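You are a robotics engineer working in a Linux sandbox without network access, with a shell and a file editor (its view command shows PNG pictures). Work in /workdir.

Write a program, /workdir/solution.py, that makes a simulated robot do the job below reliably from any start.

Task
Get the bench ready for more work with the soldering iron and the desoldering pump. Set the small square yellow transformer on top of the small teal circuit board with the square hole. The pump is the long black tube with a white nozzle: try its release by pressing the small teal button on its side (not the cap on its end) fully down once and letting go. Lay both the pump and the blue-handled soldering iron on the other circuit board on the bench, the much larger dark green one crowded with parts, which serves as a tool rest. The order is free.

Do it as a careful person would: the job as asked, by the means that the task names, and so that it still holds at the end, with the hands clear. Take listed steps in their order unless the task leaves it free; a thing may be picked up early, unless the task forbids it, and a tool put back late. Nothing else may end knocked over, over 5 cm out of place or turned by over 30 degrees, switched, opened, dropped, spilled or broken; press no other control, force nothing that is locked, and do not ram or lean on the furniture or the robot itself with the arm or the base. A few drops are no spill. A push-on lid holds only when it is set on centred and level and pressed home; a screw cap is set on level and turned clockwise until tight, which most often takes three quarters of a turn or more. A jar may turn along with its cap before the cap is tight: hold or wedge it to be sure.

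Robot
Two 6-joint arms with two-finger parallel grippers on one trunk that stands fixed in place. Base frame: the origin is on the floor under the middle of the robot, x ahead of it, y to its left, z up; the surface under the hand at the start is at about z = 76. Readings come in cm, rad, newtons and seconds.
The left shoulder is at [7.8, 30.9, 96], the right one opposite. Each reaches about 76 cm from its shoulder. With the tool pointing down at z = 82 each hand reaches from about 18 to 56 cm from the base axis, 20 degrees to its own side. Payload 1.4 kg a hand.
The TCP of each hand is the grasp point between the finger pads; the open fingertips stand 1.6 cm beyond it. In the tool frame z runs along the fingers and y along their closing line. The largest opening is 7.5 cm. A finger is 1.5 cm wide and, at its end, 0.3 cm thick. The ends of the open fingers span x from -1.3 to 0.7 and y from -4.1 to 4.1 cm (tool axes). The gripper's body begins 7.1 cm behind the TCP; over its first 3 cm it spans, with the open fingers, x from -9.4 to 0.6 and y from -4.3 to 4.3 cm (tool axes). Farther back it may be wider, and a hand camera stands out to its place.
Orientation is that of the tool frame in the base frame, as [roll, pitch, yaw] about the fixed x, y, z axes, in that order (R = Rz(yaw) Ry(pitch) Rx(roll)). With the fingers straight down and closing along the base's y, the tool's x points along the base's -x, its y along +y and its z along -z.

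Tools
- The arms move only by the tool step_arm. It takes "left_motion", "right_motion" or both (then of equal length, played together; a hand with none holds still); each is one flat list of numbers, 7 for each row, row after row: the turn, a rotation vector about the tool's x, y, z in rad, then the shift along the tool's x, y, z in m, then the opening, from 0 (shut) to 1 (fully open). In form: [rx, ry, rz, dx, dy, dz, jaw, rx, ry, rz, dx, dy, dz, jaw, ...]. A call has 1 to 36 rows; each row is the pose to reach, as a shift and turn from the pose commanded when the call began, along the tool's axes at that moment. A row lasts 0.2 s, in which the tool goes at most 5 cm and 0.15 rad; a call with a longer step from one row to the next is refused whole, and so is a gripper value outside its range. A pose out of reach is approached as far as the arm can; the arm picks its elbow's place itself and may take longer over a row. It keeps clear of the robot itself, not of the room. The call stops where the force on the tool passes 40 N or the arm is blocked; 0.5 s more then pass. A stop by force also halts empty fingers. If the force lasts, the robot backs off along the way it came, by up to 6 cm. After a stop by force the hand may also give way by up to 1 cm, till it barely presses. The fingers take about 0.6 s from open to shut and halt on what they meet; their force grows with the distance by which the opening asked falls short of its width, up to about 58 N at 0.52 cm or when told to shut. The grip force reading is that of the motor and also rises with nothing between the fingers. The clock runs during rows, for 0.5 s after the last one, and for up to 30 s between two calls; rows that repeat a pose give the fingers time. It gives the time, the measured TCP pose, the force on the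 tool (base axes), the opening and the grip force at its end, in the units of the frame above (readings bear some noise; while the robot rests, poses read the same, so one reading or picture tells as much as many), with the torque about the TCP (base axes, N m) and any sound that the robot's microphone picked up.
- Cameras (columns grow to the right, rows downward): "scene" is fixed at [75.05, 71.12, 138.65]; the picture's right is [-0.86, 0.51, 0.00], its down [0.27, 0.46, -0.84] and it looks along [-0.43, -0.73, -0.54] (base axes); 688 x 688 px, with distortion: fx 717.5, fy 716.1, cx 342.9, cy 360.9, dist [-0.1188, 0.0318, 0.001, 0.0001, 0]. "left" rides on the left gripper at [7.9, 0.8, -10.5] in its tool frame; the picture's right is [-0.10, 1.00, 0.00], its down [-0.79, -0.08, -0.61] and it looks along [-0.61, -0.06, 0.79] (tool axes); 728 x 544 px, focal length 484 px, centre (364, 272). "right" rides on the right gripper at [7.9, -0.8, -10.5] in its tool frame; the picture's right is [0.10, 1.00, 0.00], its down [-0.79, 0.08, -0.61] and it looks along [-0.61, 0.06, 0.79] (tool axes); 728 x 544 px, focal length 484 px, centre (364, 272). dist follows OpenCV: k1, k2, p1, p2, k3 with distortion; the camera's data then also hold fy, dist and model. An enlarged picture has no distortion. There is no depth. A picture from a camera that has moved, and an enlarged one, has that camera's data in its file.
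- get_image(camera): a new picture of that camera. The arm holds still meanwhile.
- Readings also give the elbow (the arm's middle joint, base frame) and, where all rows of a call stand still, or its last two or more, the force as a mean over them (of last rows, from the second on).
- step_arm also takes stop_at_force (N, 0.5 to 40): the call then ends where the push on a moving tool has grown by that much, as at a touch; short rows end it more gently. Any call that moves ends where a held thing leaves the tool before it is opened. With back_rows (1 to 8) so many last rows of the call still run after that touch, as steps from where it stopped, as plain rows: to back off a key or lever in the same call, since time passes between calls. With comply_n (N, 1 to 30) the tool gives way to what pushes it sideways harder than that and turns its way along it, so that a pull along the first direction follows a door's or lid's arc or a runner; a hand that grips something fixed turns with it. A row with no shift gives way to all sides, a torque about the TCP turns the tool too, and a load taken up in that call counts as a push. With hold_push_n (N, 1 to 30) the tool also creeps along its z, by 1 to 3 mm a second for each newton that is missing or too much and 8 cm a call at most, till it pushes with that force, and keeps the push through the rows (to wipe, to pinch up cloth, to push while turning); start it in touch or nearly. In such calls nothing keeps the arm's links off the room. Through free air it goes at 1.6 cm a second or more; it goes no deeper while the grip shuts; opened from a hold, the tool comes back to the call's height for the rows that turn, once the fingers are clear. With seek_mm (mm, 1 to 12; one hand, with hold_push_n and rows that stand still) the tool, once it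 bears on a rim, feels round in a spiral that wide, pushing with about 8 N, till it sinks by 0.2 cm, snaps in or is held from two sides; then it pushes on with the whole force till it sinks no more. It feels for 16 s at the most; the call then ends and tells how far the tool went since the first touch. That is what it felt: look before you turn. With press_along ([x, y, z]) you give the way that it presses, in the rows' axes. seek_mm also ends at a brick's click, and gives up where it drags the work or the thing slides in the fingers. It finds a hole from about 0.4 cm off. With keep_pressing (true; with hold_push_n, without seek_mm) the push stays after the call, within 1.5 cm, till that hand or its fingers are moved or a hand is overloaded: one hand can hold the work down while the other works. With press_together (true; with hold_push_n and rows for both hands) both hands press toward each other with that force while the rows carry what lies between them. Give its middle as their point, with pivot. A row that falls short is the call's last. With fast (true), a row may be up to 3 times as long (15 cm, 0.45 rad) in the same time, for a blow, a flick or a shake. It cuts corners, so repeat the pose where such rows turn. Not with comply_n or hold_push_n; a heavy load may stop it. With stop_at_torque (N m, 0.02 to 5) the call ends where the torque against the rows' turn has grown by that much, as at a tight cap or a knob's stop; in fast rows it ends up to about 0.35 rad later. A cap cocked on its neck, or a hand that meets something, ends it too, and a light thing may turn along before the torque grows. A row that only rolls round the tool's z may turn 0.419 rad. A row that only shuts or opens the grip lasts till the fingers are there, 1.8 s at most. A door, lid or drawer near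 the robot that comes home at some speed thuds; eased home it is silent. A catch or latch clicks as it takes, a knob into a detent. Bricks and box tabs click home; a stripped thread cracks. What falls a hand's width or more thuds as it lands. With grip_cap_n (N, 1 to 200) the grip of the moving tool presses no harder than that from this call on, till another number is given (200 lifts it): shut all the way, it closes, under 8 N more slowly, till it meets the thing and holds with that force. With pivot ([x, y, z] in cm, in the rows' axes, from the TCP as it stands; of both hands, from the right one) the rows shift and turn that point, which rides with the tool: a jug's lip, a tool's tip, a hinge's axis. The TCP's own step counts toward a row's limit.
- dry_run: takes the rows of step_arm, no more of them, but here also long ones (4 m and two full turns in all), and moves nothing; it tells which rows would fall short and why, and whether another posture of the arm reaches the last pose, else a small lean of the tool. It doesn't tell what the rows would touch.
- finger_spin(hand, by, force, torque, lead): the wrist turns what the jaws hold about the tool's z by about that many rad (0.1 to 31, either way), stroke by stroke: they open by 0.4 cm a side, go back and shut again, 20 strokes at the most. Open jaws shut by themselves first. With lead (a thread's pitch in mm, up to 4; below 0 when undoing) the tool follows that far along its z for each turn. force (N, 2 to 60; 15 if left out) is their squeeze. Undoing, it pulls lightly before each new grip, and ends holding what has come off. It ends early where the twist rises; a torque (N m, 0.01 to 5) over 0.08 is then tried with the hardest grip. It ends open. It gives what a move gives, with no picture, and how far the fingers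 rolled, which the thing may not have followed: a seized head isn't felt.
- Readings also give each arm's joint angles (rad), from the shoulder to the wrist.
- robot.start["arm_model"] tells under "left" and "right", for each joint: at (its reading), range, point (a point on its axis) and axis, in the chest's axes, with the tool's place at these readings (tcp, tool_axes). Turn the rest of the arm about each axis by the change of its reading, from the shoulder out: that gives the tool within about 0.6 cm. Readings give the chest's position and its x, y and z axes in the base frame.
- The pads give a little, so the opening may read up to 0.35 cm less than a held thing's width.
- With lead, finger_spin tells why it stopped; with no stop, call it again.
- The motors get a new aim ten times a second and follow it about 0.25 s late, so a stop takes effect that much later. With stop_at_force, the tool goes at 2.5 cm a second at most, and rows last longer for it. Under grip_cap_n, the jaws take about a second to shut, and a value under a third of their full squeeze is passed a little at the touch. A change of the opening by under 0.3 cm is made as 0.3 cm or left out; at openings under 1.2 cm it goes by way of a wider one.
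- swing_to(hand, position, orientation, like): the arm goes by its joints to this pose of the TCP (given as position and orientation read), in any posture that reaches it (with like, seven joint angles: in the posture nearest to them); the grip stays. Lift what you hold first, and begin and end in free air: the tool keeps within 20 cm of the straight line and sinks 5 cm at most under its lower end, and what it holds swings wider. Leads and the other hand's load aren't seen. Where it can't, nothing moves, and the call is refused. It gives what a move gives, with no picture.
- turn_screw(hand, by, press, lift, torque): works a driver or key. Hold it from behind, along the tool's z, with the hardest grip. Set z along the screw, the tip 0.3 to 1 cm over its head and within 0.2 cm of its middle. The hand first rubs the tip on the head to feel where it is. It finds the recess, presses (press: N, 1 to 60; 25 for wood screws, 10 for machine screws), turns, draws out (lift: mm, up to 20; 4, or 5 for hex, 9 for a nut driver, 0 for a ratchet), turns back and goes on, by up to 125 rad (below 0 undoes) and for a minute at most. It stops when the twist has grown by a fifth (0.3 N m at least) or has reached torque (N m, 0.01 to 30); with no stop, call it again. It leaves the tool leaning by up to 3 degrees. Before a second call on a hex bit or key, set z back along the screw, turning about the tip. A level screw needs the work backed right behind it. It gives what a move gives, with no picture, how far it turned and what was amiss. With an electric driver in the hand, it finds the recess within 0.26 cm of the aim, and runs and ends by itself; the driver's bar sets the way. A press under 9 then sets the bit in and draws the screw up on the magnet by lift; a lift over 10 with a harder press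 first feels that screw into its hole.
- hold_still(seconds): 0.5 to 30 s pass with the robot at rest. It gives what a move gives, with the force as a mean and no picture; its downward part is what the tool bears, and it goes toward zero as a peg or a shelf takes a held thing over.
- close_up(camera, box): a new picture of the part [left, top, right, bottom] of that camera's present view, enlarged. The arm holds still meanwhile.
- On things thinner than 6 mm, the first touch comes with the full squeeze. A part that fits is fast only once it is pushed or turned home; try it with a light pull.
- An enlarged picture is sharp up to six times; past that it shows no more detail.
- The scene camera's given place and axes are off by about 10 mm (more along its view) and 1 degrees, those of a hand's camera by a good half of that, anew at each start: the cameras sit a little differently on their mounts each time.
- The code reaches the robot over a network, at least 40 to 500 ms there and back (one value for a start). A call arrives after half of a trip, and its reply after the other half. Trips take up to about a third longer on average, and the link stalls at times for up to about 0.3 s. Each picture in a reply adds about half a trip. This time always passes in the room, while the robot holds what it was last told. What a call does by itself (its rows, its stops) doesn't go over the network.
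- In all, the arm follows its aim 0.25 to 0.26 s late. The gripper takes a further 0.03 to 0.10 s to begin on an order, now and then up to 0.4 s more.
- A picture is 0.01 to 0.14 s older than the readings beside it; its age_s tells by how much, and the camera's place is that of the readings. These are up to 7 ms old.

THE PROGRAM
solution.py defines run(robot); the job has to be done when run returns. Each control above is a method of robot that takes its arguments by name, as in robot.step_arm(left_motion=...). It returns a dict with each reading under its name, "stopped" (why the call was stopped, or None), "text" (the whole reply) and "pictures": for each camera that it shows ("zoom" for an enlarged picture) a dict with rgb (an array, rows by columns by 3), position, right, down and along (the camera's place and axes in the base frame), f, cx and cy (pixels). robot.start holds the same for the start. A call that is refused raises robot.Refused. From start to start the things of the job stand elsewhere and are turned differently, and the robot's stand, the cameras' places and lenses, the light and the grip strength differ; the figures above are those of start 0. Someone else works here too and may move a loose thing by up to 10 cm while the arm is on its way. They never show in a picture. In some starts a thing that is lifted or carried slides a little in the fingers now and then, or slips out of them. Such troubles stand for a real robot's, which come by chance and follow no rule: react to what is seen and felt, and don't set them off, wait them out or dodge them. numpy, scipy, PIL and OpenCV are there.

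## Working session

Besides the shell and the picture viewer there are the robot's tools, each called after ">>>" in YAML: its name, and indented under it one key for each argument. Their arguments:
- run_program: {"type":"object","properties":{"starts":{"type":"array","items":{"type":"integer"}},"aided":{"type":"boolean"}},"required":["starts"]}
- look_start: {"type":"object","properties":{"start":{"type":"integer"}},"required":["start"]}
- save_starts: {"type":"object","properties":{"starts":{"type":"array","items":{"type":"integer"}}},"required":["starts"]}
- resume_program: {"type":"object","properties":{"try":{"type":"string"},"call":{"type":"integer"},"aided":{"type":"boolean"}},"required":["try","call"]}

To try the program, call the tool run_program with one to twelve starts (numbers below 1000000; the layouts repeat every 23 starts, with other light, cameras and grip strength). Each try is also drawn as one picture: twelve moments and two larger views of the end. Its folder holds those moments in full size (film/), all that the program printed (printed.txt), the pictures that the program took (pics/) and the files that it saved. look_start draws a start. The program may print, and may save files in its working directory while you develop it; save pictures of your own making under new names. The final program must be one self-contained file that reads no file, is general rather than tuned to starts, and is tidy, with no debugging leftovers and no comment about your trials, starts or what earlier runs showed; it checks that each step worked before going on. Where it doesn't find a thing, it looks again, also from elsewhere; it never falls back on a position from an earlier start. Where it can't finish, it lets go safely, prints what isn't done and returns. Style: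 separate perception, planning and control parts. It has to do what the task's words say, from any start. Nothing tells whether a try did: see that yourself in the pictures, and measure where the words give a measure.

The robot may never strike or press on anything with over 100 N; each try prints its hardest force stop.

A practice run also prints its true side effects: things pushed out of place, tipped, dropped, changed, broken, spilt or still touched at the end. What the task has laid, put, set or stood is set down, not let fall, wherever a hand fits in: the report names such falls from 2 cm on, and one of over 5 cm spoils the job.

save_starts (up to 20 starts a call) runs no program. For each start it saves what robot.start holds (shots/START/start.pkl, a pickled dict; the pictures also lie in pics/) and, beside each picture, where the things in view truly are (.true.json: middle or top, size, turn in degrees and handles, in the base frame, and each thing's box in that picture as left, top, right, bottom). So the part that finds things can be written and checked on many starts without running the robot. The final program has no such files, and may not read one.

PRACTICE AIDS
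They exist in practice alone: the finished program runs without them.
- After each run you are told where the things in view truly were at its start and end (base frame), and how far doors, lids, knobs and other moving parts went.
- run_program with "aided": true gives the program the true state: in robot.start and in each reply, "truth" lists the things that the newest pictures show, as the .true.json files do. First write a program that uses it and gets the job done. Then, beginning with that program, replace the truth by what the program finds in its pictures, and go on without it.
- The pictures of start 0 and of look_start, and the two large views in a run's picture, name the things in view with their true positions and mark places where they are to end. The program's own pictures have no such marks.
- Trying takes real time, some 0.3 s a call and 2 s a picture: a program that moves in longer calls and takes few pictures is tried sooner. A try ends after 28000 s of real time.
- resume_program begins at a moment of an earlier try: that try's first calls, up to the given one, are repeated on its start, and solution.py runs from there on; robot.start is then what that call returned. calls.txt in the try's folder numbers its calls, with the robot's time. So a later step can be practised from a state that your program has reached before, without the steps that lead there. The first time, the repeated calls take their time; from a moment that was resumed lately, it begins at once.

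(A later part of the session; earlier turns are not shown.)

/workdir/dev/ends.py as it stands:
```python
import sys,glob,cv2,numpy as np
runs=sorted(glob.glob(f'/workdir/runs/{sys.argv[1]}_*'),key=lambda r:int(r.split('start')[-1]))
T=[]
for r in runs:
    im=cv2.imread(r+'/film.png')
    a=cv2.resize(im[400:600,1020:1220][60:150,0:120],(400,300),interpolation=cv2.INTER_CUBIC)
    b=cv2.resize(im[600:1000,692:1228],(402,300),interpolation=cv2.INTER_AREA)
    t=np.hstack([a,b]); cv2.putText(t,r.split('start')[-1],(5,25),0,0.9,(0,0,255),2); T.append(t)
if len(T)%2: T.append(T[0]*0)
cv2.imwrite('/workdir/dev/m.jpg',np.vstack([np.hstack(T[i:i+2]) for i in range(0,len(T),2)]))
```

>>> run_program:
  starts: [181,182,183,184,185,186,187,189]

```text
start 181: the program ran to its end; ended at 637 s after 371 calls; force stops 0; side effects: none; picture: runs/046_start181/film.png
truly, at the start (base frame, cm): small transformer middle [40.1, 27.0, 76.6], turned -155.0 degrees; power circuit board middle [32.1, 6.7, 76.9], turned -48.0 degrees; pump release button middle [51.0, 26.3, 78.1], slid to -0.0 (shut 0.0, open 0.2); desoldering pump middle [51.4, 23.4, 77.1], turned -94.0 degrees; wide green scrap board middle [45.6, -21.4, 76.8], turned -87.0 degrees; soldering iron middle [57.3, -0.5, 77.1], turned -179.0 degrees; pump plunger middle [51.8, 31.1, 77.1], slid to -0.0 (shut 0.0, open 4.0); iron temperature wheel middle [63.3, -0.6, 77.6], turned to 25.0 degrees (shut -125.0, open 125.0); white solvent dish middle [64.0, -29.0, 77.7], turned -90.0 degrees; large screwdriver middle [76.0, 33.5, 77.1], turned -15.0 degrees; steel parts dish middle [72.0, -18.0, 77.0], turned -90.0 degrees
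truly, at the end (base frame, cm): small transformer middle [34.0, 5.8, 78.2], turned -138.0 degrees; power circuit board middle [32.1, 6.7, 76.9], turned -48.0 degrees; pump release button middle [41.3, -19.0, 78.5], slid to -0.0 (shut 0.0, open 0.2); desoldering pump middle [42.4, -21.9, 78.0], turned -90.0 degrees; wide green scrap board middle [45.6, -21.4, 76.8], turned -87.0 degrees; soldering iron middle [47.8, -20.9, 78.3], turned -88.0 degrees; pump plunger middle [42.4, -14.2, 78.6], slid to -0.0 (shut 0.0, open 4.0); iron temperature wheel middle [47.6, -14.8, 78.5], turned to 25.0 degrees (shut -125.0, open 125.0); white solvent dish middle [64.0, -29.0, 77.7], turned -90.0 degrees; large screwdriver middle [76.0, 33.5, 77.1], turned -15.0 degrees
truly, parts that move: pump release button slides from 0 (shut) to 2 (open) mm: -0 at the start, -0 to 2 on the way, -0 at the end; pump plunger slides from 0 (shut) to 40 (open) mm: -0 at the start, -0 to -0 on the way, -0 at the end; iron temperature wheel turns from -125 (shut) to 125 (open) degrees: 25 at the start, 25 to 25 on the way, 25 at the end; nipper handle turns from 0 (shut) to 30 (open) degrees: 29.8 at the start, 29.8 to 29.8 on the way, 29.8 at the end; bench outlet switch turns from -12 (shut) to 12 (open) degrees: -12 at the start, -12 to -12 on the way, -12 at the end
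The job is done.

start 182: the program ran to its end; ended at 617 s after 340 calls; force stops 0; side effects: none; picture: runs/046_start182/film.png
truly, at the start (base frame, cm): small transformer middle [28.0, 27.3, 76.6], turned -111.0 degrees; power circuit board middle [33.1, 9.1, 76.9], turned -108.0 degrees; pump release button middle [44.7, 17.4, 77.9], slid to -0.0 (shut 0.0, open 0.2); desoldering pump middle [46.8, 15.2, 77.1], turned -63.0 degrees; wide green scrap board middle [40.6, -15.0, 76.8], turned 30.0 degrees; soldering iron middle [52.4, 1.7, 77.1], turned 0.0 degrees; pump plunger middle [43.3, 22.1, 77.1], slid to -0.0 (shut 0.0, open 4.0); iron temperature wheel middle [46.3, 1.5, 77.7], turned to 25.0 degrees (shut -125.0, open 125.0); soldering iron cord middle [60.2, 15.8, 76.7]; large screwdriver middle [76.0, 33.5, 77.1], turned -15.0 degrees
truly, at the end (base frame, cm): small transformer middle [32.9, 6.9, 78.2], turned 71.0 degrees; power circuit board middle [33.1, 9.1, 76.9], turned -108.0 degrees; pump release button middle [37.1, -15.6, 77.3], slid to -0.0 (shut 0.0, open 0.2); desoldering pump middle [38.9, -13.1, 78.0], turned 33.0 degrees; wide green scrap board middle [40.6, -15.0, 76.8], turned 30.0 degrees; soldering iron middle [42.0, -17.8, 77.9], turned 26.0 degrees; iron temperature wheel middle [36.7, -20.5, 78.9], turned to 25.0 degrees (shut -125.0, open 125.0); pump plunger middle [32.5, -17.4, 77.3], slid to -0.0 (shut 0.0, open 4.0); white solvent dish middle [64.0, -29.0, 77.7], turned -90.0 degrees
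truly, parts that move: pump release button slides from 0 (shut) to 2 (open) mm: -0 at the start, -0 to 2 on the way, -0 at the end; pump plunger slides from 0 (shut) to 40 (open) mm: -0 at the start, -0 to -0 on the way, -0 at the end; iron temperature wheel turns from -125 (shut) to 125 (open) degrees: 25 at the start, 25 to 25 on the way, 25 at the end; nipper handle turns from 0 (shut) to 30 (open) degrees: 29.8 at the start, 29.8 to 29.8 on the way, 29.8 at the end; bench outlet switch turns from -12 (shut) to 12 (open) degrees: -12 at the start, -12 to -12 on the way, -12 at the end
The job is done.

start 183: the program ran to its end; ended at 739 s after 379 calls; force stops 0; side effects: none; picture: runs/046_start183/film.png
truly, at the start (base frame, cm): small transformer middle [33.6, 21.6, 76.6], turned 179.0 degrees; power circuit board middle [31.0, 11.7, 76.9], turned 78.0 degrees; pump release button middle [46.2, 17.1, 78.1], slid to -0.0 (shut 0.0, open 0.2); desoldering pump middle [45.5, 14.2, 77.1], turned -114.0 degrees; wide green scrap board middle [38.2, -21.8, 76.8], turned 19.0 degrees; soldering iron middle [54.9, -5.9, 77.3], turned 175.0 degrees; pump plunger middle [48.7, 21.3, 77.1], slid to -0.0 (shut 0.0, open 4.0); iron temperature wheel middle [60.9, -6.5, 78.1], turned to 25.0 degrees (shut -125.0, open 125.0); soldering iron cord middle [67.1, -0.6, 77.0]; white solvent dish middle [64.0, -34.0, 77.7], turned -90.0 degrees
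truly, at the end (base frame, cm): small transformer middle [30.8, 13.4, 78.2], turned 78.0 degrees; power circuit board middle [31.0, 11.7, 76.9], turned 77.0 degrees; desoldering pump middle [36.9, -19.6, 78.0], turned -153.0 degrees; wide green scrap board middle [38.2, -21.8, 76.8], turned 19.0 degrees; soldering iron middle [38.6, -26.3, 78.0], turned -153.0 degrees; iron temperature wheel middle [44.1, -23.7, 78.1], turned to 25.0 degrees (shut -125.0, open 125.0); pump plunger middle [43.8, -16.1, 78.7], slid to -0.0 (shut 0.0, open 4.0); white solvent dish middle [64.0, -34.0, 77.7], turned -90.0 degrees; soldering iron cord middle [59.7, -13.9, 77.3]; large screwdriver middle [76.0, 28.5, 77.1], turned -15.0 degrees
truly, parts that move: pump release button slides from 0 (shut) to 2 (open) mm: -0 at the start, -0 to 2 on the way, -0 at the end; pump plunger slides from 0 (shut) to 40 (open) mm: -0 at the start, -0 to -0 on the way, -0 at the end; iron temperature wheel turns from -125 (shut) to 125 (open) degrees: 25 at the start, 25 to 25 on the way, 25 at the end; nipper handle turns from 0 (shut) to 30 (open) degrees: 29.8 at the start, 29.8 to 29.8 on the way, 29.8 at the end; bench outlet switch turns from -12 (shut) to 12 (open) degrees: -12 at the start, -12 to -12 on the way, -12 at the end
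Trouble: something holds the right hand back
The job is done.

start 184: the program ran to its end; ended at 560 s after 343 calls; force stops 0; side effects: none; picture: runs/046_start184/film.png
truly, at the start (base frame, cm): small transformer middle [38.5, 20.9, 76.6], turned 172.0 degrees; power circuit board middle [33.4, -4.3, 76.9], turned 88.0 degrees; pump release button middle [43.1, 6.1, 78.1], slid to -0.0 (shut 0.0, open 0.2); desoldering pump middle [43.8, 3.2, 77.1], turned -89.0 degrees; wide green scrap board middle [42.1, -36.6, 76.8], turned -95.0 degrees; soldering iron middle [54.3, -11.9, 77.1], turned 2.0 degrees; pump plunger middle [43.6, 10.9, 77.1], slid to -0.0 (shut 0.0, open 4.0); iron temperature wheel middle [48.3, -12.1, 77.6], turned to 25.0 degrees (shut -125.0, open 125.0); soldering iron cord middle [61.0, -1.2, 76.8]; large screwdriver middle [76.0, 23.5, 77.1], turned -15.0 degrees
truly, at the end (base frame, cm): small transformer middle [33.1, -2.2, 78.2], turned 90.0 degrees; power circuit board middle [33.4, -4.3, 76.9], turned 88.0 degrees; desoldering pump middle [39.0, -36.1, 78.0], turned 84.0 degrees; wide green scrap board middle [42.1, -36.6, 76.8], turned -95.0 degrees; soldering iron middle [44.4, -36.6, 78.2], turned -94.0 degrees; pump plunger middle [38.3, -43.8, 77.3], slid to -0.0 (shut 0.0, open 4.0); iron temperature wheel middle [44.7, -30.6, 78.1], turned to 25.0 degrees (shut -125.0, open 125.0); white solvent dish middle [64.0, -39.0, 77.7], turned -90.0 degrees
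truly, parts that move: pump release button slides from 0 (shut) to 2 (open) mm: -0 at the start, -0 to 2 on the way, -0 at the end; pump plunger slides from 0 (shut) to 40 (open) mm: -0 at the start, -0 to -0 on the way, -0 at the end; iron temperature wheel turns from -125 (shut) to 125 (open) degrees: 25 at the start, 25 to 25 on the way, 25 at the end; nipper handle turns from 0 (shut) to 30 (open) degrees: 29.8 at the start, 29.8 to 29.8 on the way, 29.8 at the end; bench outlet switch turns from -12 (shut) to 12 (open) degrees: -12 at the start, -12 to -12 on the way, -12 at the end; tweezer leaf turns from 0 (shut) to 3 (open) degrees: 3.2 at the start, 3.2 to 3.2 on the way, 3.2 at the end
The job is done.

start 185: the program ran to its end; ended at 606 s after 318 calls; force stops 0; side effects: none; picture: runs/046_start185/film.png
truly, at the start (base frame, cm): small transformer middle [29.2, 13.1, 76.6], turned 93.0 degrees; power circuit board middle [36.8, 2.3, 76.9], turned 7.0 degrees; pump release button middle [48.6, 25.1, 78.1], slid to -0.0 (shut 0.0, open 0.2); desoldering pump middle [47.4, 22.4, 77.1], turned -124.0 degrees; wide green scrap board middle [42.1, -22.2, 76.8], turned 96.0 degrees; soldering iron middle [59.1, -0.8, 77.1], turned -170.0 degrees; pump plunger middle [51.7, 28.8, 77.1], slid to -0.0 (shut 0.0, open 4.0); iron temperature wheel middle [65.0, 0.0, 77.6], turned to 25.0 degrees (shut -125.0, open 125.0); large screwdriver middle [76.0, 33.5, 77.1], turned -15.0 degrees
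truly, at the end (base frame, cm): small transformer middle [38.8, 2.4, 78.2], turned 98.0 degrees; power circuit board middle [36.8, 2.3, 76.9], turned 8.0 degrees; pump release button middle [39.5, -26.1, 77.0], slid to -0.0 (shut 0.0, open 0.2); desoldering pump middle [39.8, -23.2, 78.1], turned 102.0 degrees; wide green scrap board middle [42.1, -22.2, 76.8], turned 96.0 degrees; soldering iron middle [45.3, -22.3, 78.1], turned -86.0 degrees; pump plunger middle [41.3, -30.7, 77.4], slid to -0.0 (shut 0.0, open 4.0); iron temperature wheel middle [45.4, -16.2, 78.0], turned to 25.0 degrees (shut -125.0, open 125.0); white solvent dish middle [64.0, -29.0, 77.7], turned -90.0 degrees; large screwdriver middle [76.0, 33.5, 77.1], turned -15.0 degrees
truly, parts that move: pump release button slides from 0 (shut) to 2 (open) mm: -0 at the start, -0 to 2 on the way, -0 at the end; pump plunger slides from 0 (shut) to 40 (open) mm: -0 at the start, -0 to -0 on the way, -0 at the end; iron temperature wheel turns from -125 (shut) to 125 (open) degrees: 25 at the start, 25 to 25 on the way, 25 at the end; nipper handle turns from 0 (shut) to 30 (open) degrees: 29.8 at the start, 29.8 to 29.8 on the way, 29.8 at the end; tweezer leaf turns from 0 (shut) to 3 (open) degrees: 3.2 at the start, 3.2 to 3.2 on the way, 3.2 at the end; bench outlet switch turns from -12 (shut) to 12 (open) degrees: -12 at the start, -12 to -12 on the way, -12 at the end
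Trouble: the soldering iron is no longer where it was seen
The job is done.

start 186: the program ran to its end; ended at 734 s after 451 calls; force stops 0; side effects: none; picture: runs/046_start186/film.png
truly, at the start (base frame, cm): small transformer middle [37.6, 10.4, 76.6], turned 169.0 degrees; power circuit board middle [27.1, 12.5, 76.9], turned -94.0 degrees; pump release button middle [45.6, 21.1, 78.1], slid to -0.0 (shut 0.0, open 0.2); desoldering pump middle [45.8, 18.2, 77.1], turned -98.0 degrees; wide green scrap board middle [44.5, -15.6, 76.8], turned -94.0 degrees; soldering iron middle [57.3, 0.5, 77.1], turned -173.0 degrees; pump plunger middle [46.8, 25.8, 77.1], slid to -0.0 (shut 0.0, open 4.0); large screwdriver middle [71.0, 33.5, 77.1], turned -15.0 degrees; soldering iron cord middle [69.2, 15.5, 76.7]; iron temperature wheel middle [63.3, 1.0, 77.6], turned to 25.0 degrees (shut -125.0, open 125.0); nipper handle middle [71.6, 34.0, 77.8], turned to 29.8 degrees (shut 0.0, open 30.0); wire nippers middle [70.8, 38.7, 76.7], turned 5.0 degrees; white solvent dish middle [59.0, -29.0, 77.7], turned -90.0 degrees
truly, at the end (base frame, cm): small transformer middle [27.9, 10.3, 78.2], turned 176.0 degrees; power circuit board middle [27.1, 12.5, 76.9], turned -94.0 degrees; pump release button middle [42.7, -13.2, 78.0], slid to -0.0 (shut 0.0, open 0.2); desoldering pump middle [41.3, -16.0, 78.0], turned -96.0 degrees; wide green scrap board middle [44.5, -15.6, 76.8], turned -94.0 degrees; soldering iron middle [46.7, -15.5, 78.3], turned -95.0 degrees; pump plunger middle [42.1, -8.3, 78.6], slid to -0.0 (shut 0.0, open 4.0); iron temperature wheel middle [47.4, -9.5, 78.5], turned to 25.0 degrees (shut -125.0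, open 125.0); white solvent dish middle [59.0, -29.0, 77.7], turned -90.0 degrees; large screwdriver middle [71.0, 33.5, 77.1], turned -15.0 degrees
truly, parts that move: pump release button slides from 0 (shut) to 2 (open) mm: -0 at the start, -0 to 2 on the way, -0 at the end; pump plunger slides from 0 (shut) to 40 (open) mm: -0 at the start, -0 to -0 on the way, -0 at the end; iron temperature wheel turns from -125 (shut) to 125 (open) degrees: 25 at the start, 25 to 25 on the way, 25 at the end; nipper handle turns from 0 (shut) to 30 (open) degrees: 29.8 at the start, 29.8 to 29.8 on the way, 29.8 at the end; bench outlet switch turns from -12 (shut) to 12 (open) degrees: -12 at the start, -12 to -12 on the way, -12 at the end
Trouble: the left arm stopped: stopped in row 2 (left hand): the held thing left the tool; the commanded pose is now the measured one
Trouble: the right arm stopped: stopped in row 7 (right hand): the held thing left the tool; the commanded pose is now the measured one
Trouble: the left arm stopped: stopped in row 6 (left hand): the held thing left the tool; the commanded pose is now the measured one
The job is done.

start 187: the program ran to its end; ended at 593 s after 344 calls; force stops 0; side effects: none; picture: runs/046_start187/film.png
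truly, at the start (base frame, cm): small transformer middle [35.7, 24.5, 76.6], turned 8.0 degrees; power circuit board middle [33.3, -3.3, 76.9], turned 88.0 degrees; pump release button middle [40.0, 14.5, 78.1], slid to -0.0 (shut 0.0, open 0.2); desoldering pump middle [37.3, 13.3, 77.1], turned -166.0 degrees; wide green scrap board middle [43.8, -26.9, 76.8], turned 32.0 degrees; soldering iron middle [60.6, -7.9, 77.1], turned -2.0 degrees; pump plunger middle [44.8, 15.2, 77.1], slid to -0.0 (shut 0.0, open 4.0); iron temperature wheel middle [54.5, -7.5, 77.6], turned to 25.0 degrees (shut -125.0, open 125.0); soldering iron cord middle [63.0, 4.0, 76.8]; large screwdriver middle [76.0, 28.5, 77.1], turned -15.0 degrees
truly, at the end (base frame, cm): small transformer middle [33.1, -1.6, 78.2], turned -91.0 degrees; power circuit board middle [33.3, -3.3, 76.9], turned 88.0 degrees; pump release button middle [44.2, -22.4, 78.4], slid to -0.0 (shut 0.0, open 0.2); desoldering pump middle [42.5, -25.0, 78.2], turned -146.0 degrees; wide green scrap board middle [44.0, -26.8, 76.8], turned 32.0 degrees; soldering iron middle [46.7, -29.2, 77.8], turned 24.0 degrees; iron temperature wheel middle [41.1, -31.3, 78.8], turned to 25.0 degrees (shut -125.0, open 125.0); pump plunger middle [48.8, -20.7, 78.7], slid to -0.0 (shut 0.0, open 4.0); soldering iron cord middle [57.2, -15.4, 77.3]; white solvent dish middle [64.0, -34.0, 77.7], turned -90.0 degrees
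truly, parts that move: pump release button slides from 0 (shut) to 2 (open) mm: -0 at the start, -0 to 2 on the way, -0 at the end; pump plunger slides from 0 (shut) to 40 (open) mm: -0 at the start, -0 to -0 on the way, -0 at the end; iron temperature wheel turns from -125 (shut) to 125 (open) degrees: 25 at the start, 25 to 25 on the way, 25 at the end; nipper handle turns from 0 (shut) to 30 (open) degrees: 29.8 at the start, 29.8 to 29.8 on the way, 29.8 at the end; bench outlet switch turns from -12 (shut) to 12 (open) degrees: -12 at the start, -12 to -12 on the way, -12 at the end
The job is done.

start 189: the program ran to its end; ended at 600 s after 333 calls; force stops 0; side effects: none; picture: runs/046_start189/film.png
truly, at the start (base frame, cm): small transformer middle [36.4, 15.4, 76.6], turned -148.0 degrees; power circuit board middle [31.0, 4.3, 76.9], turned -102.0 degrees; pump release button middle [46.3, 21.3, 77.9], slid to -0.0 (shut 0.0, open 0.2); desoldering pump middle [47.1, 18.4, 77.1], turned -91.0 degrees; wide green scrap board middle [40.0, -26.2, 76.8], turned 89.0 degrees; soldering iron middle [52.0, -7.4, 77.1], turned 3.0 degrees; iron temperature wheel middle [46.0, -7.9, 77.7], turned to 25.0 degrees (shut -125.0, open 125.0); pump plunger middle [47.1, 26.1, 77.1], slid to -0.0 (shut 0.0, open 4.0); soldering iron cord middle [60.7, 7.6, 76.9]; white solvent dish middle [64.0, -34.0, 77.7], turned -90.0 degrees
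truly, at the end (base frame, cm): small transformer middle [31.1, 2.3, 78.2], turned 79.0 degrees; power circuit board middle [31.0, 4.3, 76.9], turned -102.0 degrees; pump release button middle [38.4, -23.4, 78.0], slid to -0.0 (shut 0.0, open 0.2); desoldering pump middle [37.5, -26.4, 78.1], turned -85.0 degrees; wide green scrap board middle [40.0, -26.2, 76.8], turned 89.0 degrees; soldering iron middle [42.1, -26.3, 78.4], turned -89.0 degrees; pump plunger middle [36.8, -18.7, 78.8], slid to -0.0 (shut 0.0, open 4.0); iron temperature wheel middle [41.8, -20.2, 78.6], turned to 25.0 degrees (shut -125.0, open 125.0); white solvent dish middle [64.0, -34.0, 77.7], turned -90.0 degrees; large screwdriver middle [76.0, 28.5, 77.1], turned -15.0 degrees
truly, parts that move: pump release button slides from 0 (shut) to 2 (open) mm: -0 at the start, -0 to 2 on the way, -0 at the end; iron temperature wheel turns from -125 (shut) to 125 (open) degrees: 25 at the start, 25 to 25 on the way, 25 at the end; pump plunger slides from 0 (shut) to 40 (open) mm: -0 at the start, -0 to -0 on the way, -0 at the end; nipper handle turns from 0 (shut) to 30 (open) degrees: 29.8 at the start, 29.8 to 29.8 on the way, 29.8 at the end; bench outlet switch turns from -12 (shut) to 12 (open) degrees: -12 at the start, -12 to -12 on the way, -12 at the end
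The job is done.
```

```bash
cd /workdir/dev && ./py ends.py 046; rm -rf ../runs/046_*/pics
```

```text
(no output)
```

View /workdir/dev/m.jpg

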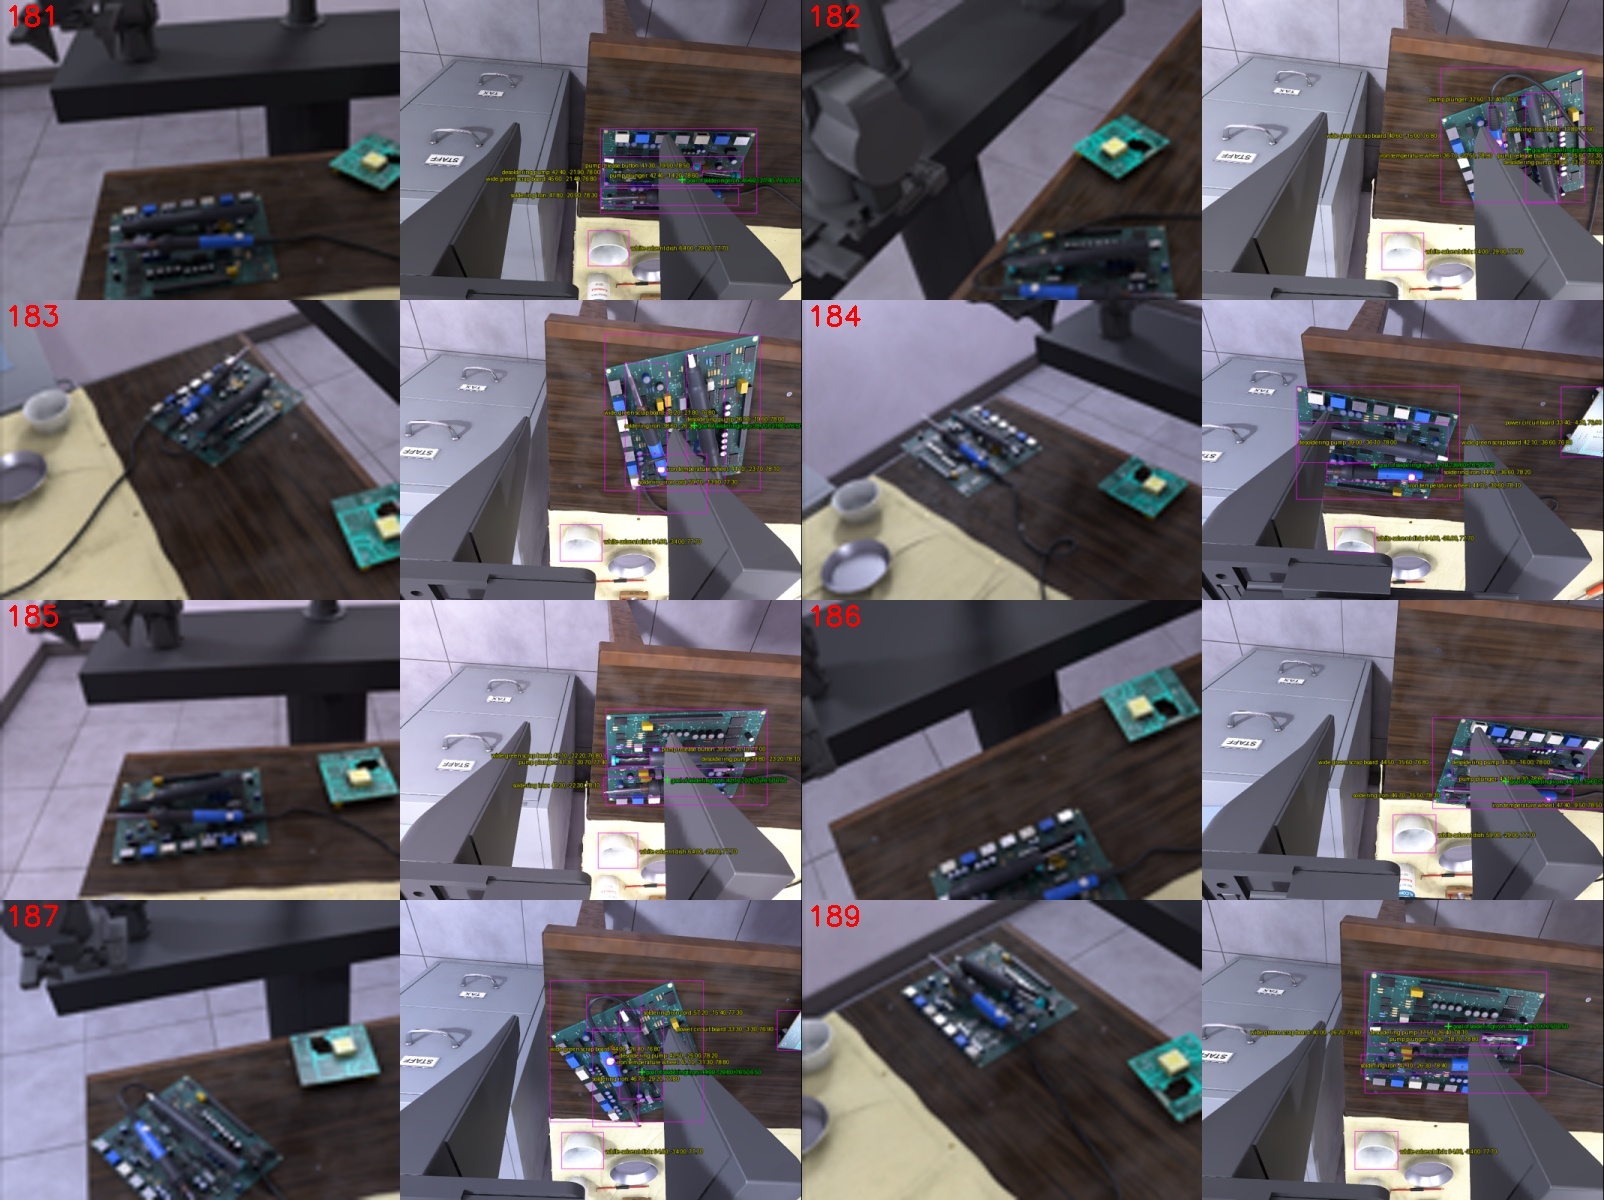

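>>> run_program:
  starts: [190,191,192,193,194,195,196]

```text
start 190: the program ran to its end; ended at 707 s after 334 calls; force stops 0; side effects: none; picture: runs/047_start190/film.png
truly, at the start (base frame, cm): small transformer middle [43.8, 15.6, 76.6], turned 144.0 degrees; power circuit board middle [37.6, 3.1, 76.9], turned -76.0 degrees; pump release button middle [51.5, 15.9, 78.1], slid to -0.0 (shut 0.0, open 0.2); desoldering pump middle [53.1, 13.4, 77.1], turned -68.0 degrees; wide green scrap board middle [42.6, -25.6, 76.8], turned -9.0 degrees; soldering iron middle [55.4, -6.8, 77.1], turned -178.0 degrees; iron temperature wheel middle [61.4, -6.8, 77.6], turned to 25.0 degrees (shut -125.0, open 125.0); pump plunger middle [50.2, 20.6, 77.1], slid to -0.0 (shut 0.0, open 4.0)
truly, at the end (base frame, cm): small transformer middle [38.3, 1.3, 78.2], turned -165.0 degrees; power circuit board middle [37.6, 3.1, 76.9], turned -76.0 degrees; desoldering pump middle [42.4, -23.1, 78.0], turned 177.0 degrees; wide green scrap board middle [42.6, -25.6, 76.8], turned -9.0 degrees; soldering iron middle [41.6, -28.0, 78.2], turned 173.0 degrees; iron temperature wheel middle [47.6, -28.9, 78.6], turned to 25.0 degrees (shut -125.0, open 125.0); pump plunger middle [50.1, -23.4, 78.7], slid to -0.0 (shut 0.0, open 4.0)
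truly, parts that move: pump release button slides from 0 (shut) to 2 (open) mm: -0 at the start, -0 to 2 on the way, -0 at the end; iron temperature wheel turns from -125 (shut) to 125 (open) degrees: 25 at the start, 25 to 25 on the way, 25 at the end; pump plunger slides from 0 (shut) to 40 (open) mm: -0 at the start, -0 to -0 on the way, -0 at the end; nipper handle turns from 0 (shut) to 30 (open) degrees: 29.8 at the start, 29.8 to 29.8 on the way, 29.8 at the end; tweezer leaf turns from 0 (shut) to 3 (open) degrees: 3.2 at the start, 3.2 to 3.2 on the way, 3.2 at the end
The job is done.

start 191: the program ran to its end; ended at 545 s after 303 calls; force stops 0; side effects: none; picture: runs/047_start191/film.png
truly, at the start (base frame, cm): small transformer middle [43.2, 30.2, 76.6], turned -20.0 degrees; power circuit board middle [35.8, 7.6, 76.9], turned -102.0 degrees; pump release button middle [46.7, 20.3, 78.1], slid to -0.0 (shut 0.0, open 0.2); desoldering pump middle [44.0, 19.0, 77.1], turned -166.0 degrees; wide green scrap board middle [44.4, -25.6, 76.8], turned -169.0 degrees; soldering iron middle [57.4, 1.7, 77.1], turned 0.0 degrees; pump plunger middle [51.5, 20.9, 77.1], slid to -0.0 (shut 0.0, open 4.0); iron temperature wheel middle [51.3, 1.5, 77.8], turned to 25.0 degrees (shut -125.0, open 125.0); soldering iron cord middle [66.1, 14.9, 76.9]
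truly, at the end (base frame, cm): small transformer middle [35.9, 5.2, 78.2], turned -101.0 degrees; power circuit board middle [35.6, 7.1, 76.9], turned -100.0 degrees; pump release button middle [47.5, -23.2, 77.9], slid to -0.0 (shut 0.0, open 0.2); desoldering pump middle [44.5, -22.4, 78.1], turned -173.0 degrees; wide green scrap board middle [44.5, -25.6, 76.8], turned -169.0 degrees; soldering iron middle [45.9, -27.8, 77.9], turned 8.0 degrees; iron temperature wheel middle [40.0, -28.7, 79.1], turned to 25.0 degrees (shut -125.0, open 125.0); pump plunger middle [52.1, -21.5, 78.7], slid to -0.0 (shut 0.0, open 4.0); soldering iron cord middle [58.9, -8.1, 77.3]
truly, parts that move: pump release button slides from 0 (shut) to 2 (open) mm: -0 at the start, -0 to 2 on the way, -0 at the end; pump plunger slides from 0 (shut) to 40 (open) mm: -0 at the start, -0 to -0 on the way, -0 at the end; iron temperature wheel turns from -125 (shut) to 125 (open) degrees: 25 at the start, 25 to 25 on the way, 25 at the end; nipper handle turns from 0 (shut) to 30 (open) degrees: 29.8 at the start, 29.8 to 29.8 on the way, 29.8 at the end; bench outlet switch turns from -12 (shut) to 12 (open) degrees: -12 at the start, -12 to -12 on the way, -12 at the end
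The job is done.

start 192: the program ran to its end; ended at 746 s after 380 calls; force stops 0; side effects: none; picture: runs/047_start192/film.png
truly, at the start (base frame, cm): small transformer middle [42.7, 9.0, 76.6], turned 80.0 degrees; power circuit board middle [34.7, -2.2, 76.9], turned -81.0 degrees; pump release button middle [53.0, 14.2, 78.1], slid to -0.0 (shut 0.0, open 0.2); desoldering pump middle [53.4, 11.3, 77.1], turned -93.0 degrees; wide green scrap board middle [43.5, -21.8, 76.8], turned 89.0 degrees; soldering iron middle [58.9, -4.0, 77.1], turned 176.0 degrees; pump plunger middle [53.8, 19.0, 77.1], slid to -0.0 (shut 0.0, open 4.0); large screwdriver middle [76.0, 28.5, 77.1], turned -15.0 degrees; iron temperature wheel middle [64.9, -4.2, 77.6], turned to 25.0 degrees (shut -125.0, open 125.0); soldering iron cord middle [70.3, -8.4, 76.9]
truly, at the end (base frame, cm): small transformer middle [35.2, -3.9, 78.2], turned 11.0 degrees; power circuit board middle [34.7, -2.2, 76.9], turned -81.0 degrees; pump release button middle [39.7, -19.4, 78.0], slid to -0.0 (shut 0.0, open 0.2); desoldering pump middle [41.1, -22.2, 78.0], turned -85.0 degrees; wide green scrap board middle [43.5, -21.8, 76.8], turned 89.0 degrees; soldering iron middle [46.2, -22.5, 78.2], turned -91.0 degrees; pump plunger middle [40.4, -14.5, 78.8], slid to -0.0 (shut 0.0, open 4.0); iron temperature wheel middle [46.2, -16.4, 78.6], turned to 25.0 degrees (shut -125.0, open 125.0); white solvent dish middle [64.0, -34.0, 77.7], turned -90.0 degrees; large screwdriver middle [76.0, 28.5, 77.1], turned -15.0 degrees
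truly, parts that move: pump release button slides from 0 (shut) to 2 (open) mm: -0 at the start, -0 to 2 on the way, -0 at the end; pump plunger slides from 0 (shut) to 40 (open) mm: -0 at the start, -0 to -0 on the way, -0 at the end; iron temperature wheel turns from -125 (shut) to 125 (open) degrees: 25 at the start, 25 to 25 on the way, 25 at the end; nipper handle turns from 0 (shut) to 30 (open) degrees: 29.8 at the start, 29.8 to 29.8 on the way, 29.8 at the end; bench outlet switch turns from -12 (shut) to 12 (open) degrees: -12 at the start, -12 to -12 on the way, -12 at the end; tweezer leaf turns from 0 (shut) to 3 (open) degrees: 3.2 at the start, 3.2 to 3.2 on the way, 3.2 at the end
The job is done.

start 193: the program ran to its end; ended at 873 s after 423 calls; force stops 0; side effects: none; picture: runs/047_start193/film.png
truly, at the start (base frame, cm): small transformer middle [30.6, 20.5, 76.6], turned 169.0 degrees; power circuit board middle [33.5, 10.1, 76.9], turned -180.0 degrees; pump release button middle [47.1, 28.5, 78.1], slid to -0.0 (shut 0.0, open 0.2); desoldering pump middle [48.2, 25.7, 77.1], turned -79.0 degrees; wide green scrap board middle [37.5, -24.0, 76.8], turned 2.0 degrees; soldering iron middle [47.7, -4.6, 77.1], turned 143.0 degrees; pump plunger middle [46.8, 33.3, 77.1], slid to -0.0 (shut 0.0, open 4.0); iron temperature wheel middle [52.4, -8.4, 77.6], turned to 25.0 degrees (shut -125.0, open 125.0); white solvent dish middle [64.0, -29.0, 77.7], turned -90.0 degrees; large screwdriver middle [76.0, 33.5, 77.1], turned -15.0 degrees; soldering iron cord middle [69.3, 7.0, 76.7]; steel parts dish middle [72.0, -18.0, 77.0], turned -90.0 degrees
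truly, at the end (base frame, cm): small transformer middle [31.6, 9.9, 78.2], turned 90.0 degrees; power circuit board middle [33.5, 10.1, 76.9], turned -180.0 degrees; pump release button middle [38.8, -20.1, 77.5], slid to -0.0 (shut 0.0, open 0.2); desoldering pump middle [36.0, -21.6, 77.5], turned -172.0 degrees; wide green scrap board middle [37.5, -23.8, 76.8], turned 2.0 degrees; soldering iron middle [36.9, -26.3, 78.2], turned -177.0 degrees; iron temperature wheel middle [43.0, -26.1, 78.6], turned to 25.0 degrees (shut -125.0, open 125.0); pump plunger middle [43.7, -20.6, 77.5], slid to -0.0 (shut 0.0, open 4.0); white solvent dish middle [64.0, -29.0, 77.7], turned -90.0 degrees; large screwdriver middle [76.0, 33.5, 77.1], turned -15.0 degrees
truly, parts that move: pump release button slides from 0 (shut) to 2 (open) mm: -0 at the start, -0 to 2 on the way, -0 at the end; pump plunger slides from 0 (shut) to 40 (open) mm: -0 at the start, -0 to -0 on the way, -0 at the end; iron temperature wheel turns from -125 (shut) to 125 (open) degrees: 25 at the start, 25 to 25 on the way, 25 at the end; nipper handle turns from 0 (shut) to 30 (open) degrees: 29.8 at the start, 29.8 to 29.8 on the way, 29.8 at the end; tweezer leaf turns from 0 (shut) to 3 (open) degrees: 3.2 at the start, 3.2 to 3.2 on the way, 3.2 at the end
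The job is done.

start 194: the program ran to its end; ended at 574 s after 344 calls; force stops 0; side effects: none; picture: runs/047_start194/film.png
truly, at the start (base frame, cm): small transformer middle [40.3, 11.5, 76.6], turned 159.0 degrees; power circuit board middle [36.0, -6.3, 76.9], turned -99.0 degrees; pump release button middle [54.7, 11.8, 78.0], slid to -0.0 (shut 0.0, open 0.2); desoldering pump middle [54.9, 8.8, 77.1], turned -101.0 degrees; wide green scrap board middle [44.0, -35.3, 76.8], turned 56.0 degrees; soldering iron middle [57.3, -8.2, 77.1], turned 0.0 degrees; iron temperature wheel middle [51.3, -8.4, 77.7], turned to 25.0 degrees (shut -125.0, open 125.0); pump plunger middle [56.4, 16.4, 77.2], slid to -0.0 (shut 0.0, open 4.0); soldering iron cord middle [67.3, 6.1, 76.7]; white solvent dish middle [69.0, -39.0, 77.7], turned -90.0 degrees
truly, at the end (base frame, cm): small transformer middle [36.2, -8.9, 78.2], turned 80.0 degrees; power circuit board middle [36.0, -6.3, 76.9], turned -99.0 degrees; pump release button middle [42.0, -30.9, 77.6], slid to -0.0 (shut 0.0, open 0.2); desoldering pump middle [41.9, -34.0, 78.0], turned -111.0 degrees; wide green scrap board middle [44.0, -35.3, 76.8], turned 56.0 degrees; soldering iron middle [47.3, -36.1, 78.1], turned -103.0 degrees; pump plunger middle [44.6, -26.8, 78.6], slid to -0.0 (shut 0.0, open 4.0); iron temperature wheel middle [48.6, -30.3, 79.0], turned to 25.0 degrees (shut -125.0, open 125.0)
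truly, parts that move: pump release button slides from 0 (shut) to 2 (open) mm: -0 at the start, -0 to 2 on the way, -0 at the end; iron temperature wheel turns from -125 (shut) to 125 (open) degrees: 25 at the start, 25 to 25 on the way, 25 at the end; pump plunger slides from 0 (shut) to 40 (open) mm: -0 at the start, -0 to -0 on the way, -0 at the end; nipper handle turns from 0 (shut) to 30 (open) degrees: 29.8 at the start, 29.8 to 29.8 on the way, 29.8 at the end; tweezer leaf turns from 0 (shut) to 3 (open) degrees: 3.2 at the start, 3.2 to 3.2 on the way, 3.2 at the end
The job is done.

start 195: the program ran to its end; ended at 544 s after 296 calls; force stops 0; side effects: none; picture: runs/047_start195/film.png
truly, at the start (base frame, cm): small transformer middle [29.5, 12.7, 76.6], turned 96.0 degrees; power circuit board middle [31.7, -0.9, 76.9], turned 14.0 degrees; pump release button middle [44.5, 14.8, 77.9], slid to -0.0 (shut 0.0, open 0.2); desoldering pump middle [46.6, 12.6, 77.1], turned -62.0 degrees; wide green scrap board middle [42.0, -26.5, 76.8], turned 69.0 degrees; soldering iron middle [52.4, -8.2, 77.1], turned 0.0 degrees; pump plunger middle [43.0, 19.5, 77.1], slid to -0.0 (shut 0.0, open 4.0); iron temperature wheel middle [46.3, -8.5, 77.7], turned to 25.0 degrees (shut -125.0, open 125.0); soldering iron cord middle [61.5, 5.6, 77.0]; large screwdriver middle [76.0, 23.5, 77.1], turned -15.0 degrees; wire nippers middle [75.8, 28.7, 76.7], turned 5.0 degrees
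truly, at the end (base frame, cm): small transformer middle [33.7, -0.5, 78.2], turned 102.0 degrees; power circuit board middle [31.4, -1.1, 76.9], turned 12.0 degrees; pump release button middle [38.7, -28.8, 76.7], slid to -0.0 (shut 0.0, open 0.2); desoldering pump middle [40.0, -26.3, 78.1], turned 75.0 degrees; wide green scrap board middle [42.0, -26.5, 76.8], turned 69.0 degrees; soldering iron middle [44.7, -27.2, 78.0], turned 58.0 degrees; pump plunger middle [38.0, -33.7, 77.3], slid to -0.0 (shut 0.0, open 4.0); iron temperature wheel middle [41.8, -32.3, 79.3], turned to 25.0 degrees (shut -125.0, open 125.0); soldering iron cord middle [55.6, -14.2, 77.1]; white solvent dish middle [64.0, -39.0, 77.7], turned -90.0 degrees; large screwdriver middle [76.0, 23.5, 77.1], turned -15.0 degrees
truly, parts that move: pump release button slides from 0 (shut) to 2 (open) mm: -0 at the start, -0 to 2 on the way, -0 at the end; pump plunger slides from 0 (shut) to 40 (open) mm: -0 at the start, -0 to -0 on the way, -0 at the end; iron temperature wheel turns from -125 (shut) to 125 (open) degrees: 25 at the start, 25 to 25 on the way, 25 at the end; nipper handle turns from 0 (shut) to 30 (open) degrees: 29.8 at the start, 29.8 to 29.8 on the way, 29.8 at the end; bench outlet switch turns from -12 (shut) to 12 (open) degrees: -12 at the start, -12 to -12 on the way, -12 at the end
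The job is done.

start 196: the program ran to its end; ended at 830 s after 501 calls; force stops 0; side effects: none; picture: runs/047_start196/film.png
truly, at the start (base frame, cm): small transformer middle [37.8, 18.9, 76.6], turned 24.0 degrees; power circuit board middle [39.3, 0.9, 76.9], turned -149.0 degrees; pump release button middle [52.7, 15.1, 78.1], slid to -0.0 (shut 0.0, open 0.2); desoldering pump middle [53.3, 12.2, 77.1], turned -90.0 degrees; wide green scrap board middle [46.0, -28.6, 76.8], turned -143.0 degrees; soldering iron middle [60.8, -6.1, 77.1], turned 168.0 degrees; pump plunger middle [53.3, 19.9, 77.1], slid to -0.0 (shut 0.0, open 4.0); iron temperature wheel middle [66.7, -7.6, 77.6], turned to 25.0 degrees (shut -125.0, open 125.0)
truly, at the end (base frame, cm): small transformer middle [37.3, -0.3, 78.2], turned -59.0 degrees; power circuit board middle [39.1, 0.8, 76.9], turned -149.0 degrees; desoldering pump middle [43.0, -26.6, 77.6], turned -143.0 degrees; wide green scrap board middle [46.0, -28.6, 76.8], turned -143.0 degrees; soldering iron middle [47.7, -30.9, 78.3], turned -143.0 degrees; pump plunger middle [49.2, -22.0, 77.7], slid to -0.0 (shut 0.0, open 4.0); iron temperature wheel middle [52.6, -27.3, 78.7], turned to 25.0 degrees (shut -125.0, open 125.0)
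truly, parts that move: pump release button slides from 0 (shut) to 2 (open) mm: -0 at the start, -0 to 2 on the way, -0 at the end; pump plunger slides from 0 (shut) to 40 (open) mm: -0 at the start, -0 to -0 on the way, -0 at the end; iron temperature wheel turns from -125 (shut) to 125 (open) degrees: 25 at the start, 25 to 25 on the way, 25 at the end; nipper handle turns from 0 (shut) to 30 (open) degrees: 29.8 at the start, 29.8 to 29.8 on the way, 29.8 at the end; bench outlet switch turns from -12 (shut) to 12 (open) degrees: -12 at the start, -12 to -12 on the way, -12 at the end
Trouble: the desoldering pump is no longer where it was seen
The job is done.
```

```bash
cd /workdir/dev && ./py ends.py 047; cd ..; cat src/[0-9]*.py | cmp - solution.py && echo same; grep -c "" solution.py; grep -nE "open\(|pickle|imwrite|\.save\(|truth|import " solution.py; grep -niE "#.*(start [0-9]|trial|earlier run|tried|practice|debug)" solution.py; for d in runs/04[567]_*; do echo "$d: $(grep -c 'left the tool' $d/printed.txt) slips; $(grep -v 'left the tool' $d/printed.txt | tr '\n' '|')"; done
```

```text
same
1832
8:import heapq
9:import itertools
10:from contextlib import suppress
11:from dataclasses import dataclass, replace
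12:from functools import cache, cached_property, partial
14:import cv2
15:import numpy as np
16:from scipy.ndimage import map_coordinates
17:from scipy.optimize import least_squares
18:from scipy.spatial.transform import Rotation
1488:    def open(self, opening):
1509:        self.open(width + 0.9)
1511:        self.open(width + 2.5)
1567:            arm.open(FULL_OPENING)
1645:        arm.open(FULL_OPENING)
1647:        arm.open(width + APPROACH_GAP)
1652:        arm.open(width + 0.7)
runs/045_start174: 2 slips; The job is done.|
runs/045_start175: 1 slips; The job is done.|
runs/045_start176: 0 slips; The job is done.|
runs/045_start177: 0 slips; The job is done.|
runs/045_start178: 0 slips; The job is done.|
runs/045_start179: 2 slips; Trouble: something holds the right hand back|The job is done.|
runs/045_start180: 1 slips; The job is done.|
runs/045_start188: 0 slips; Trouble: the desoldering pump is no longer where it was seen|The job is done.|
runs/046_start181: 0 slips; The job is done.|
runs/046_start182: 0 slips; The job is done.|
runs/046_start183: 0 slips; Trouble: something holds the right hand back|The job is done.|
runs/046_start184: 0 slips; The job is done.|
runs/046_start185: 0 slips; Trouble: the soldering iron is no longer where it was seen|The job is done.|
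runs/046_start186: 3 slips; The job is done.|
runs/046_start187: 0 slips; The job is done.|
runs/046_start189: 0 slips; The job is done.|
runs/047_start190: 0 slips; The job is done.|
runs/047_start191: 0 slips; The job is done.|
runs/047_start192: 0 slips; The job is done.|
runs/047_start193: 0 slips; The job is done.|
runs/047_start194: 0 slips; The job is done.|
runs/047_start195: 0 slips; The job is done.|
runs/047_start196: 0 slips; Trouble: the desoldering pump is no longer where it was seen|The job is done.|
```

View /workdir/dev/m.jpg

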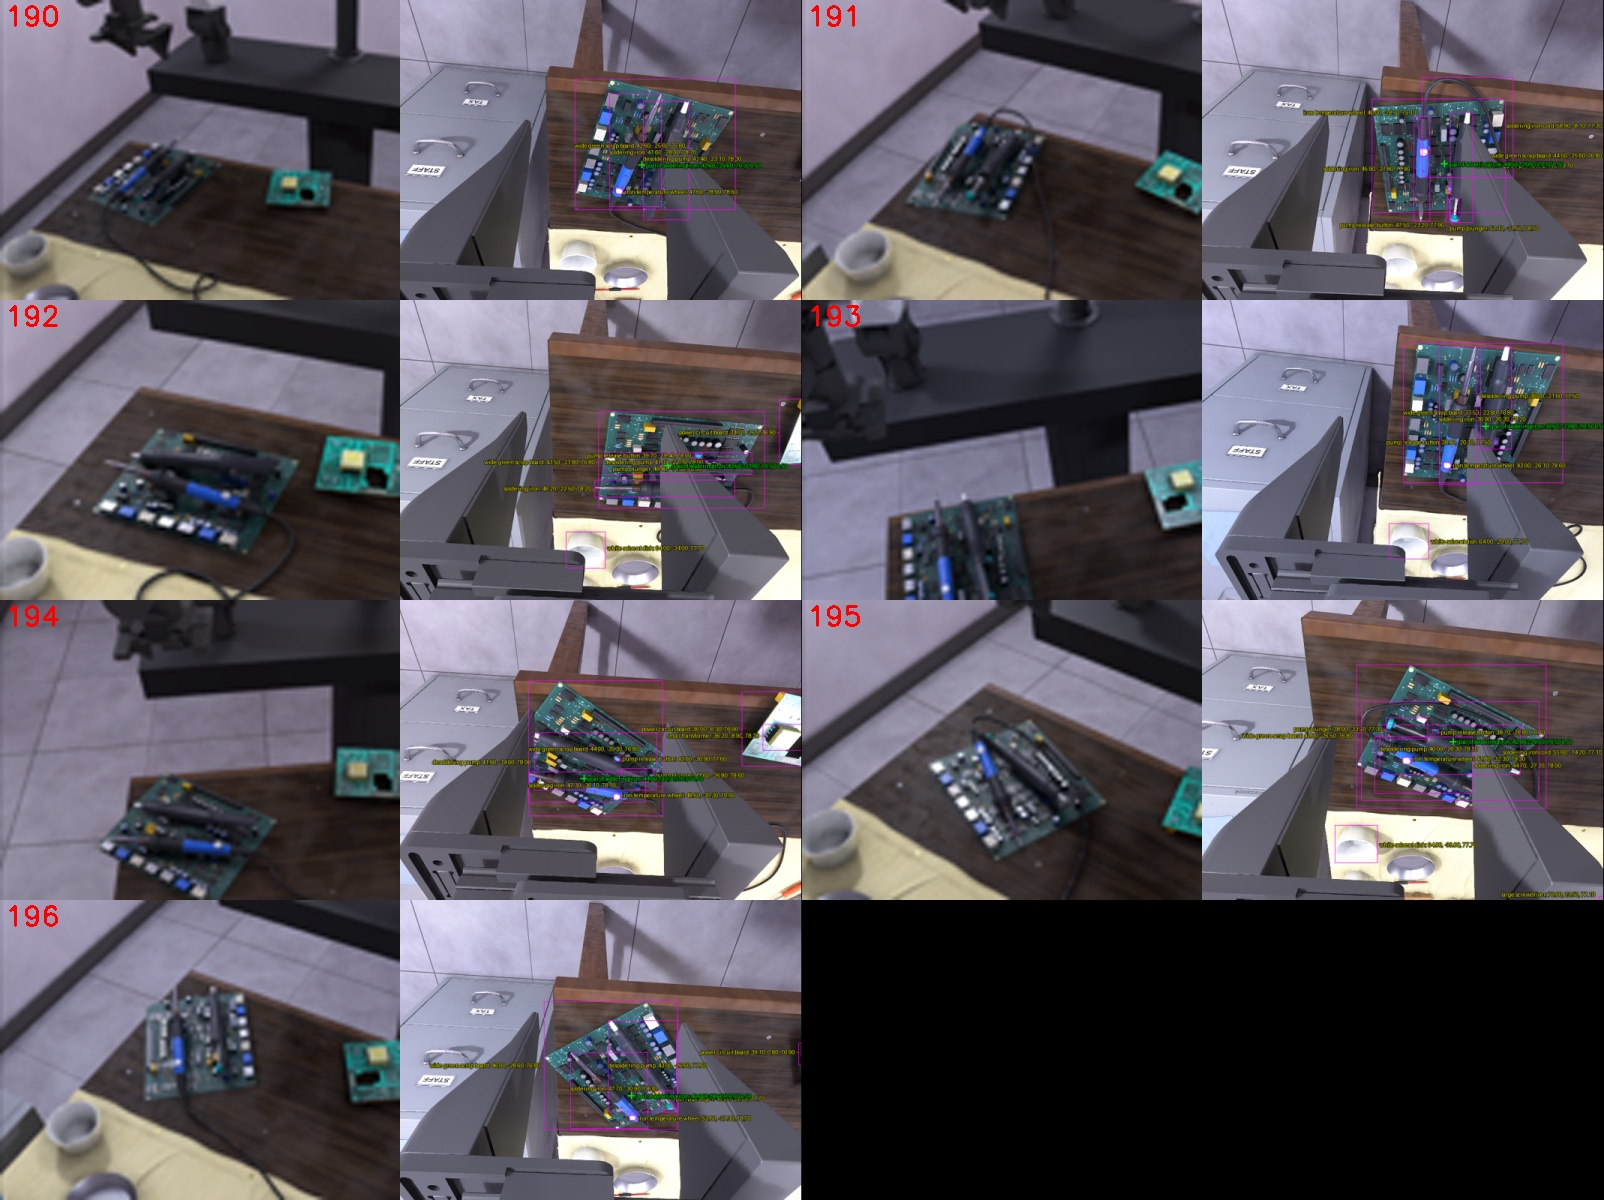

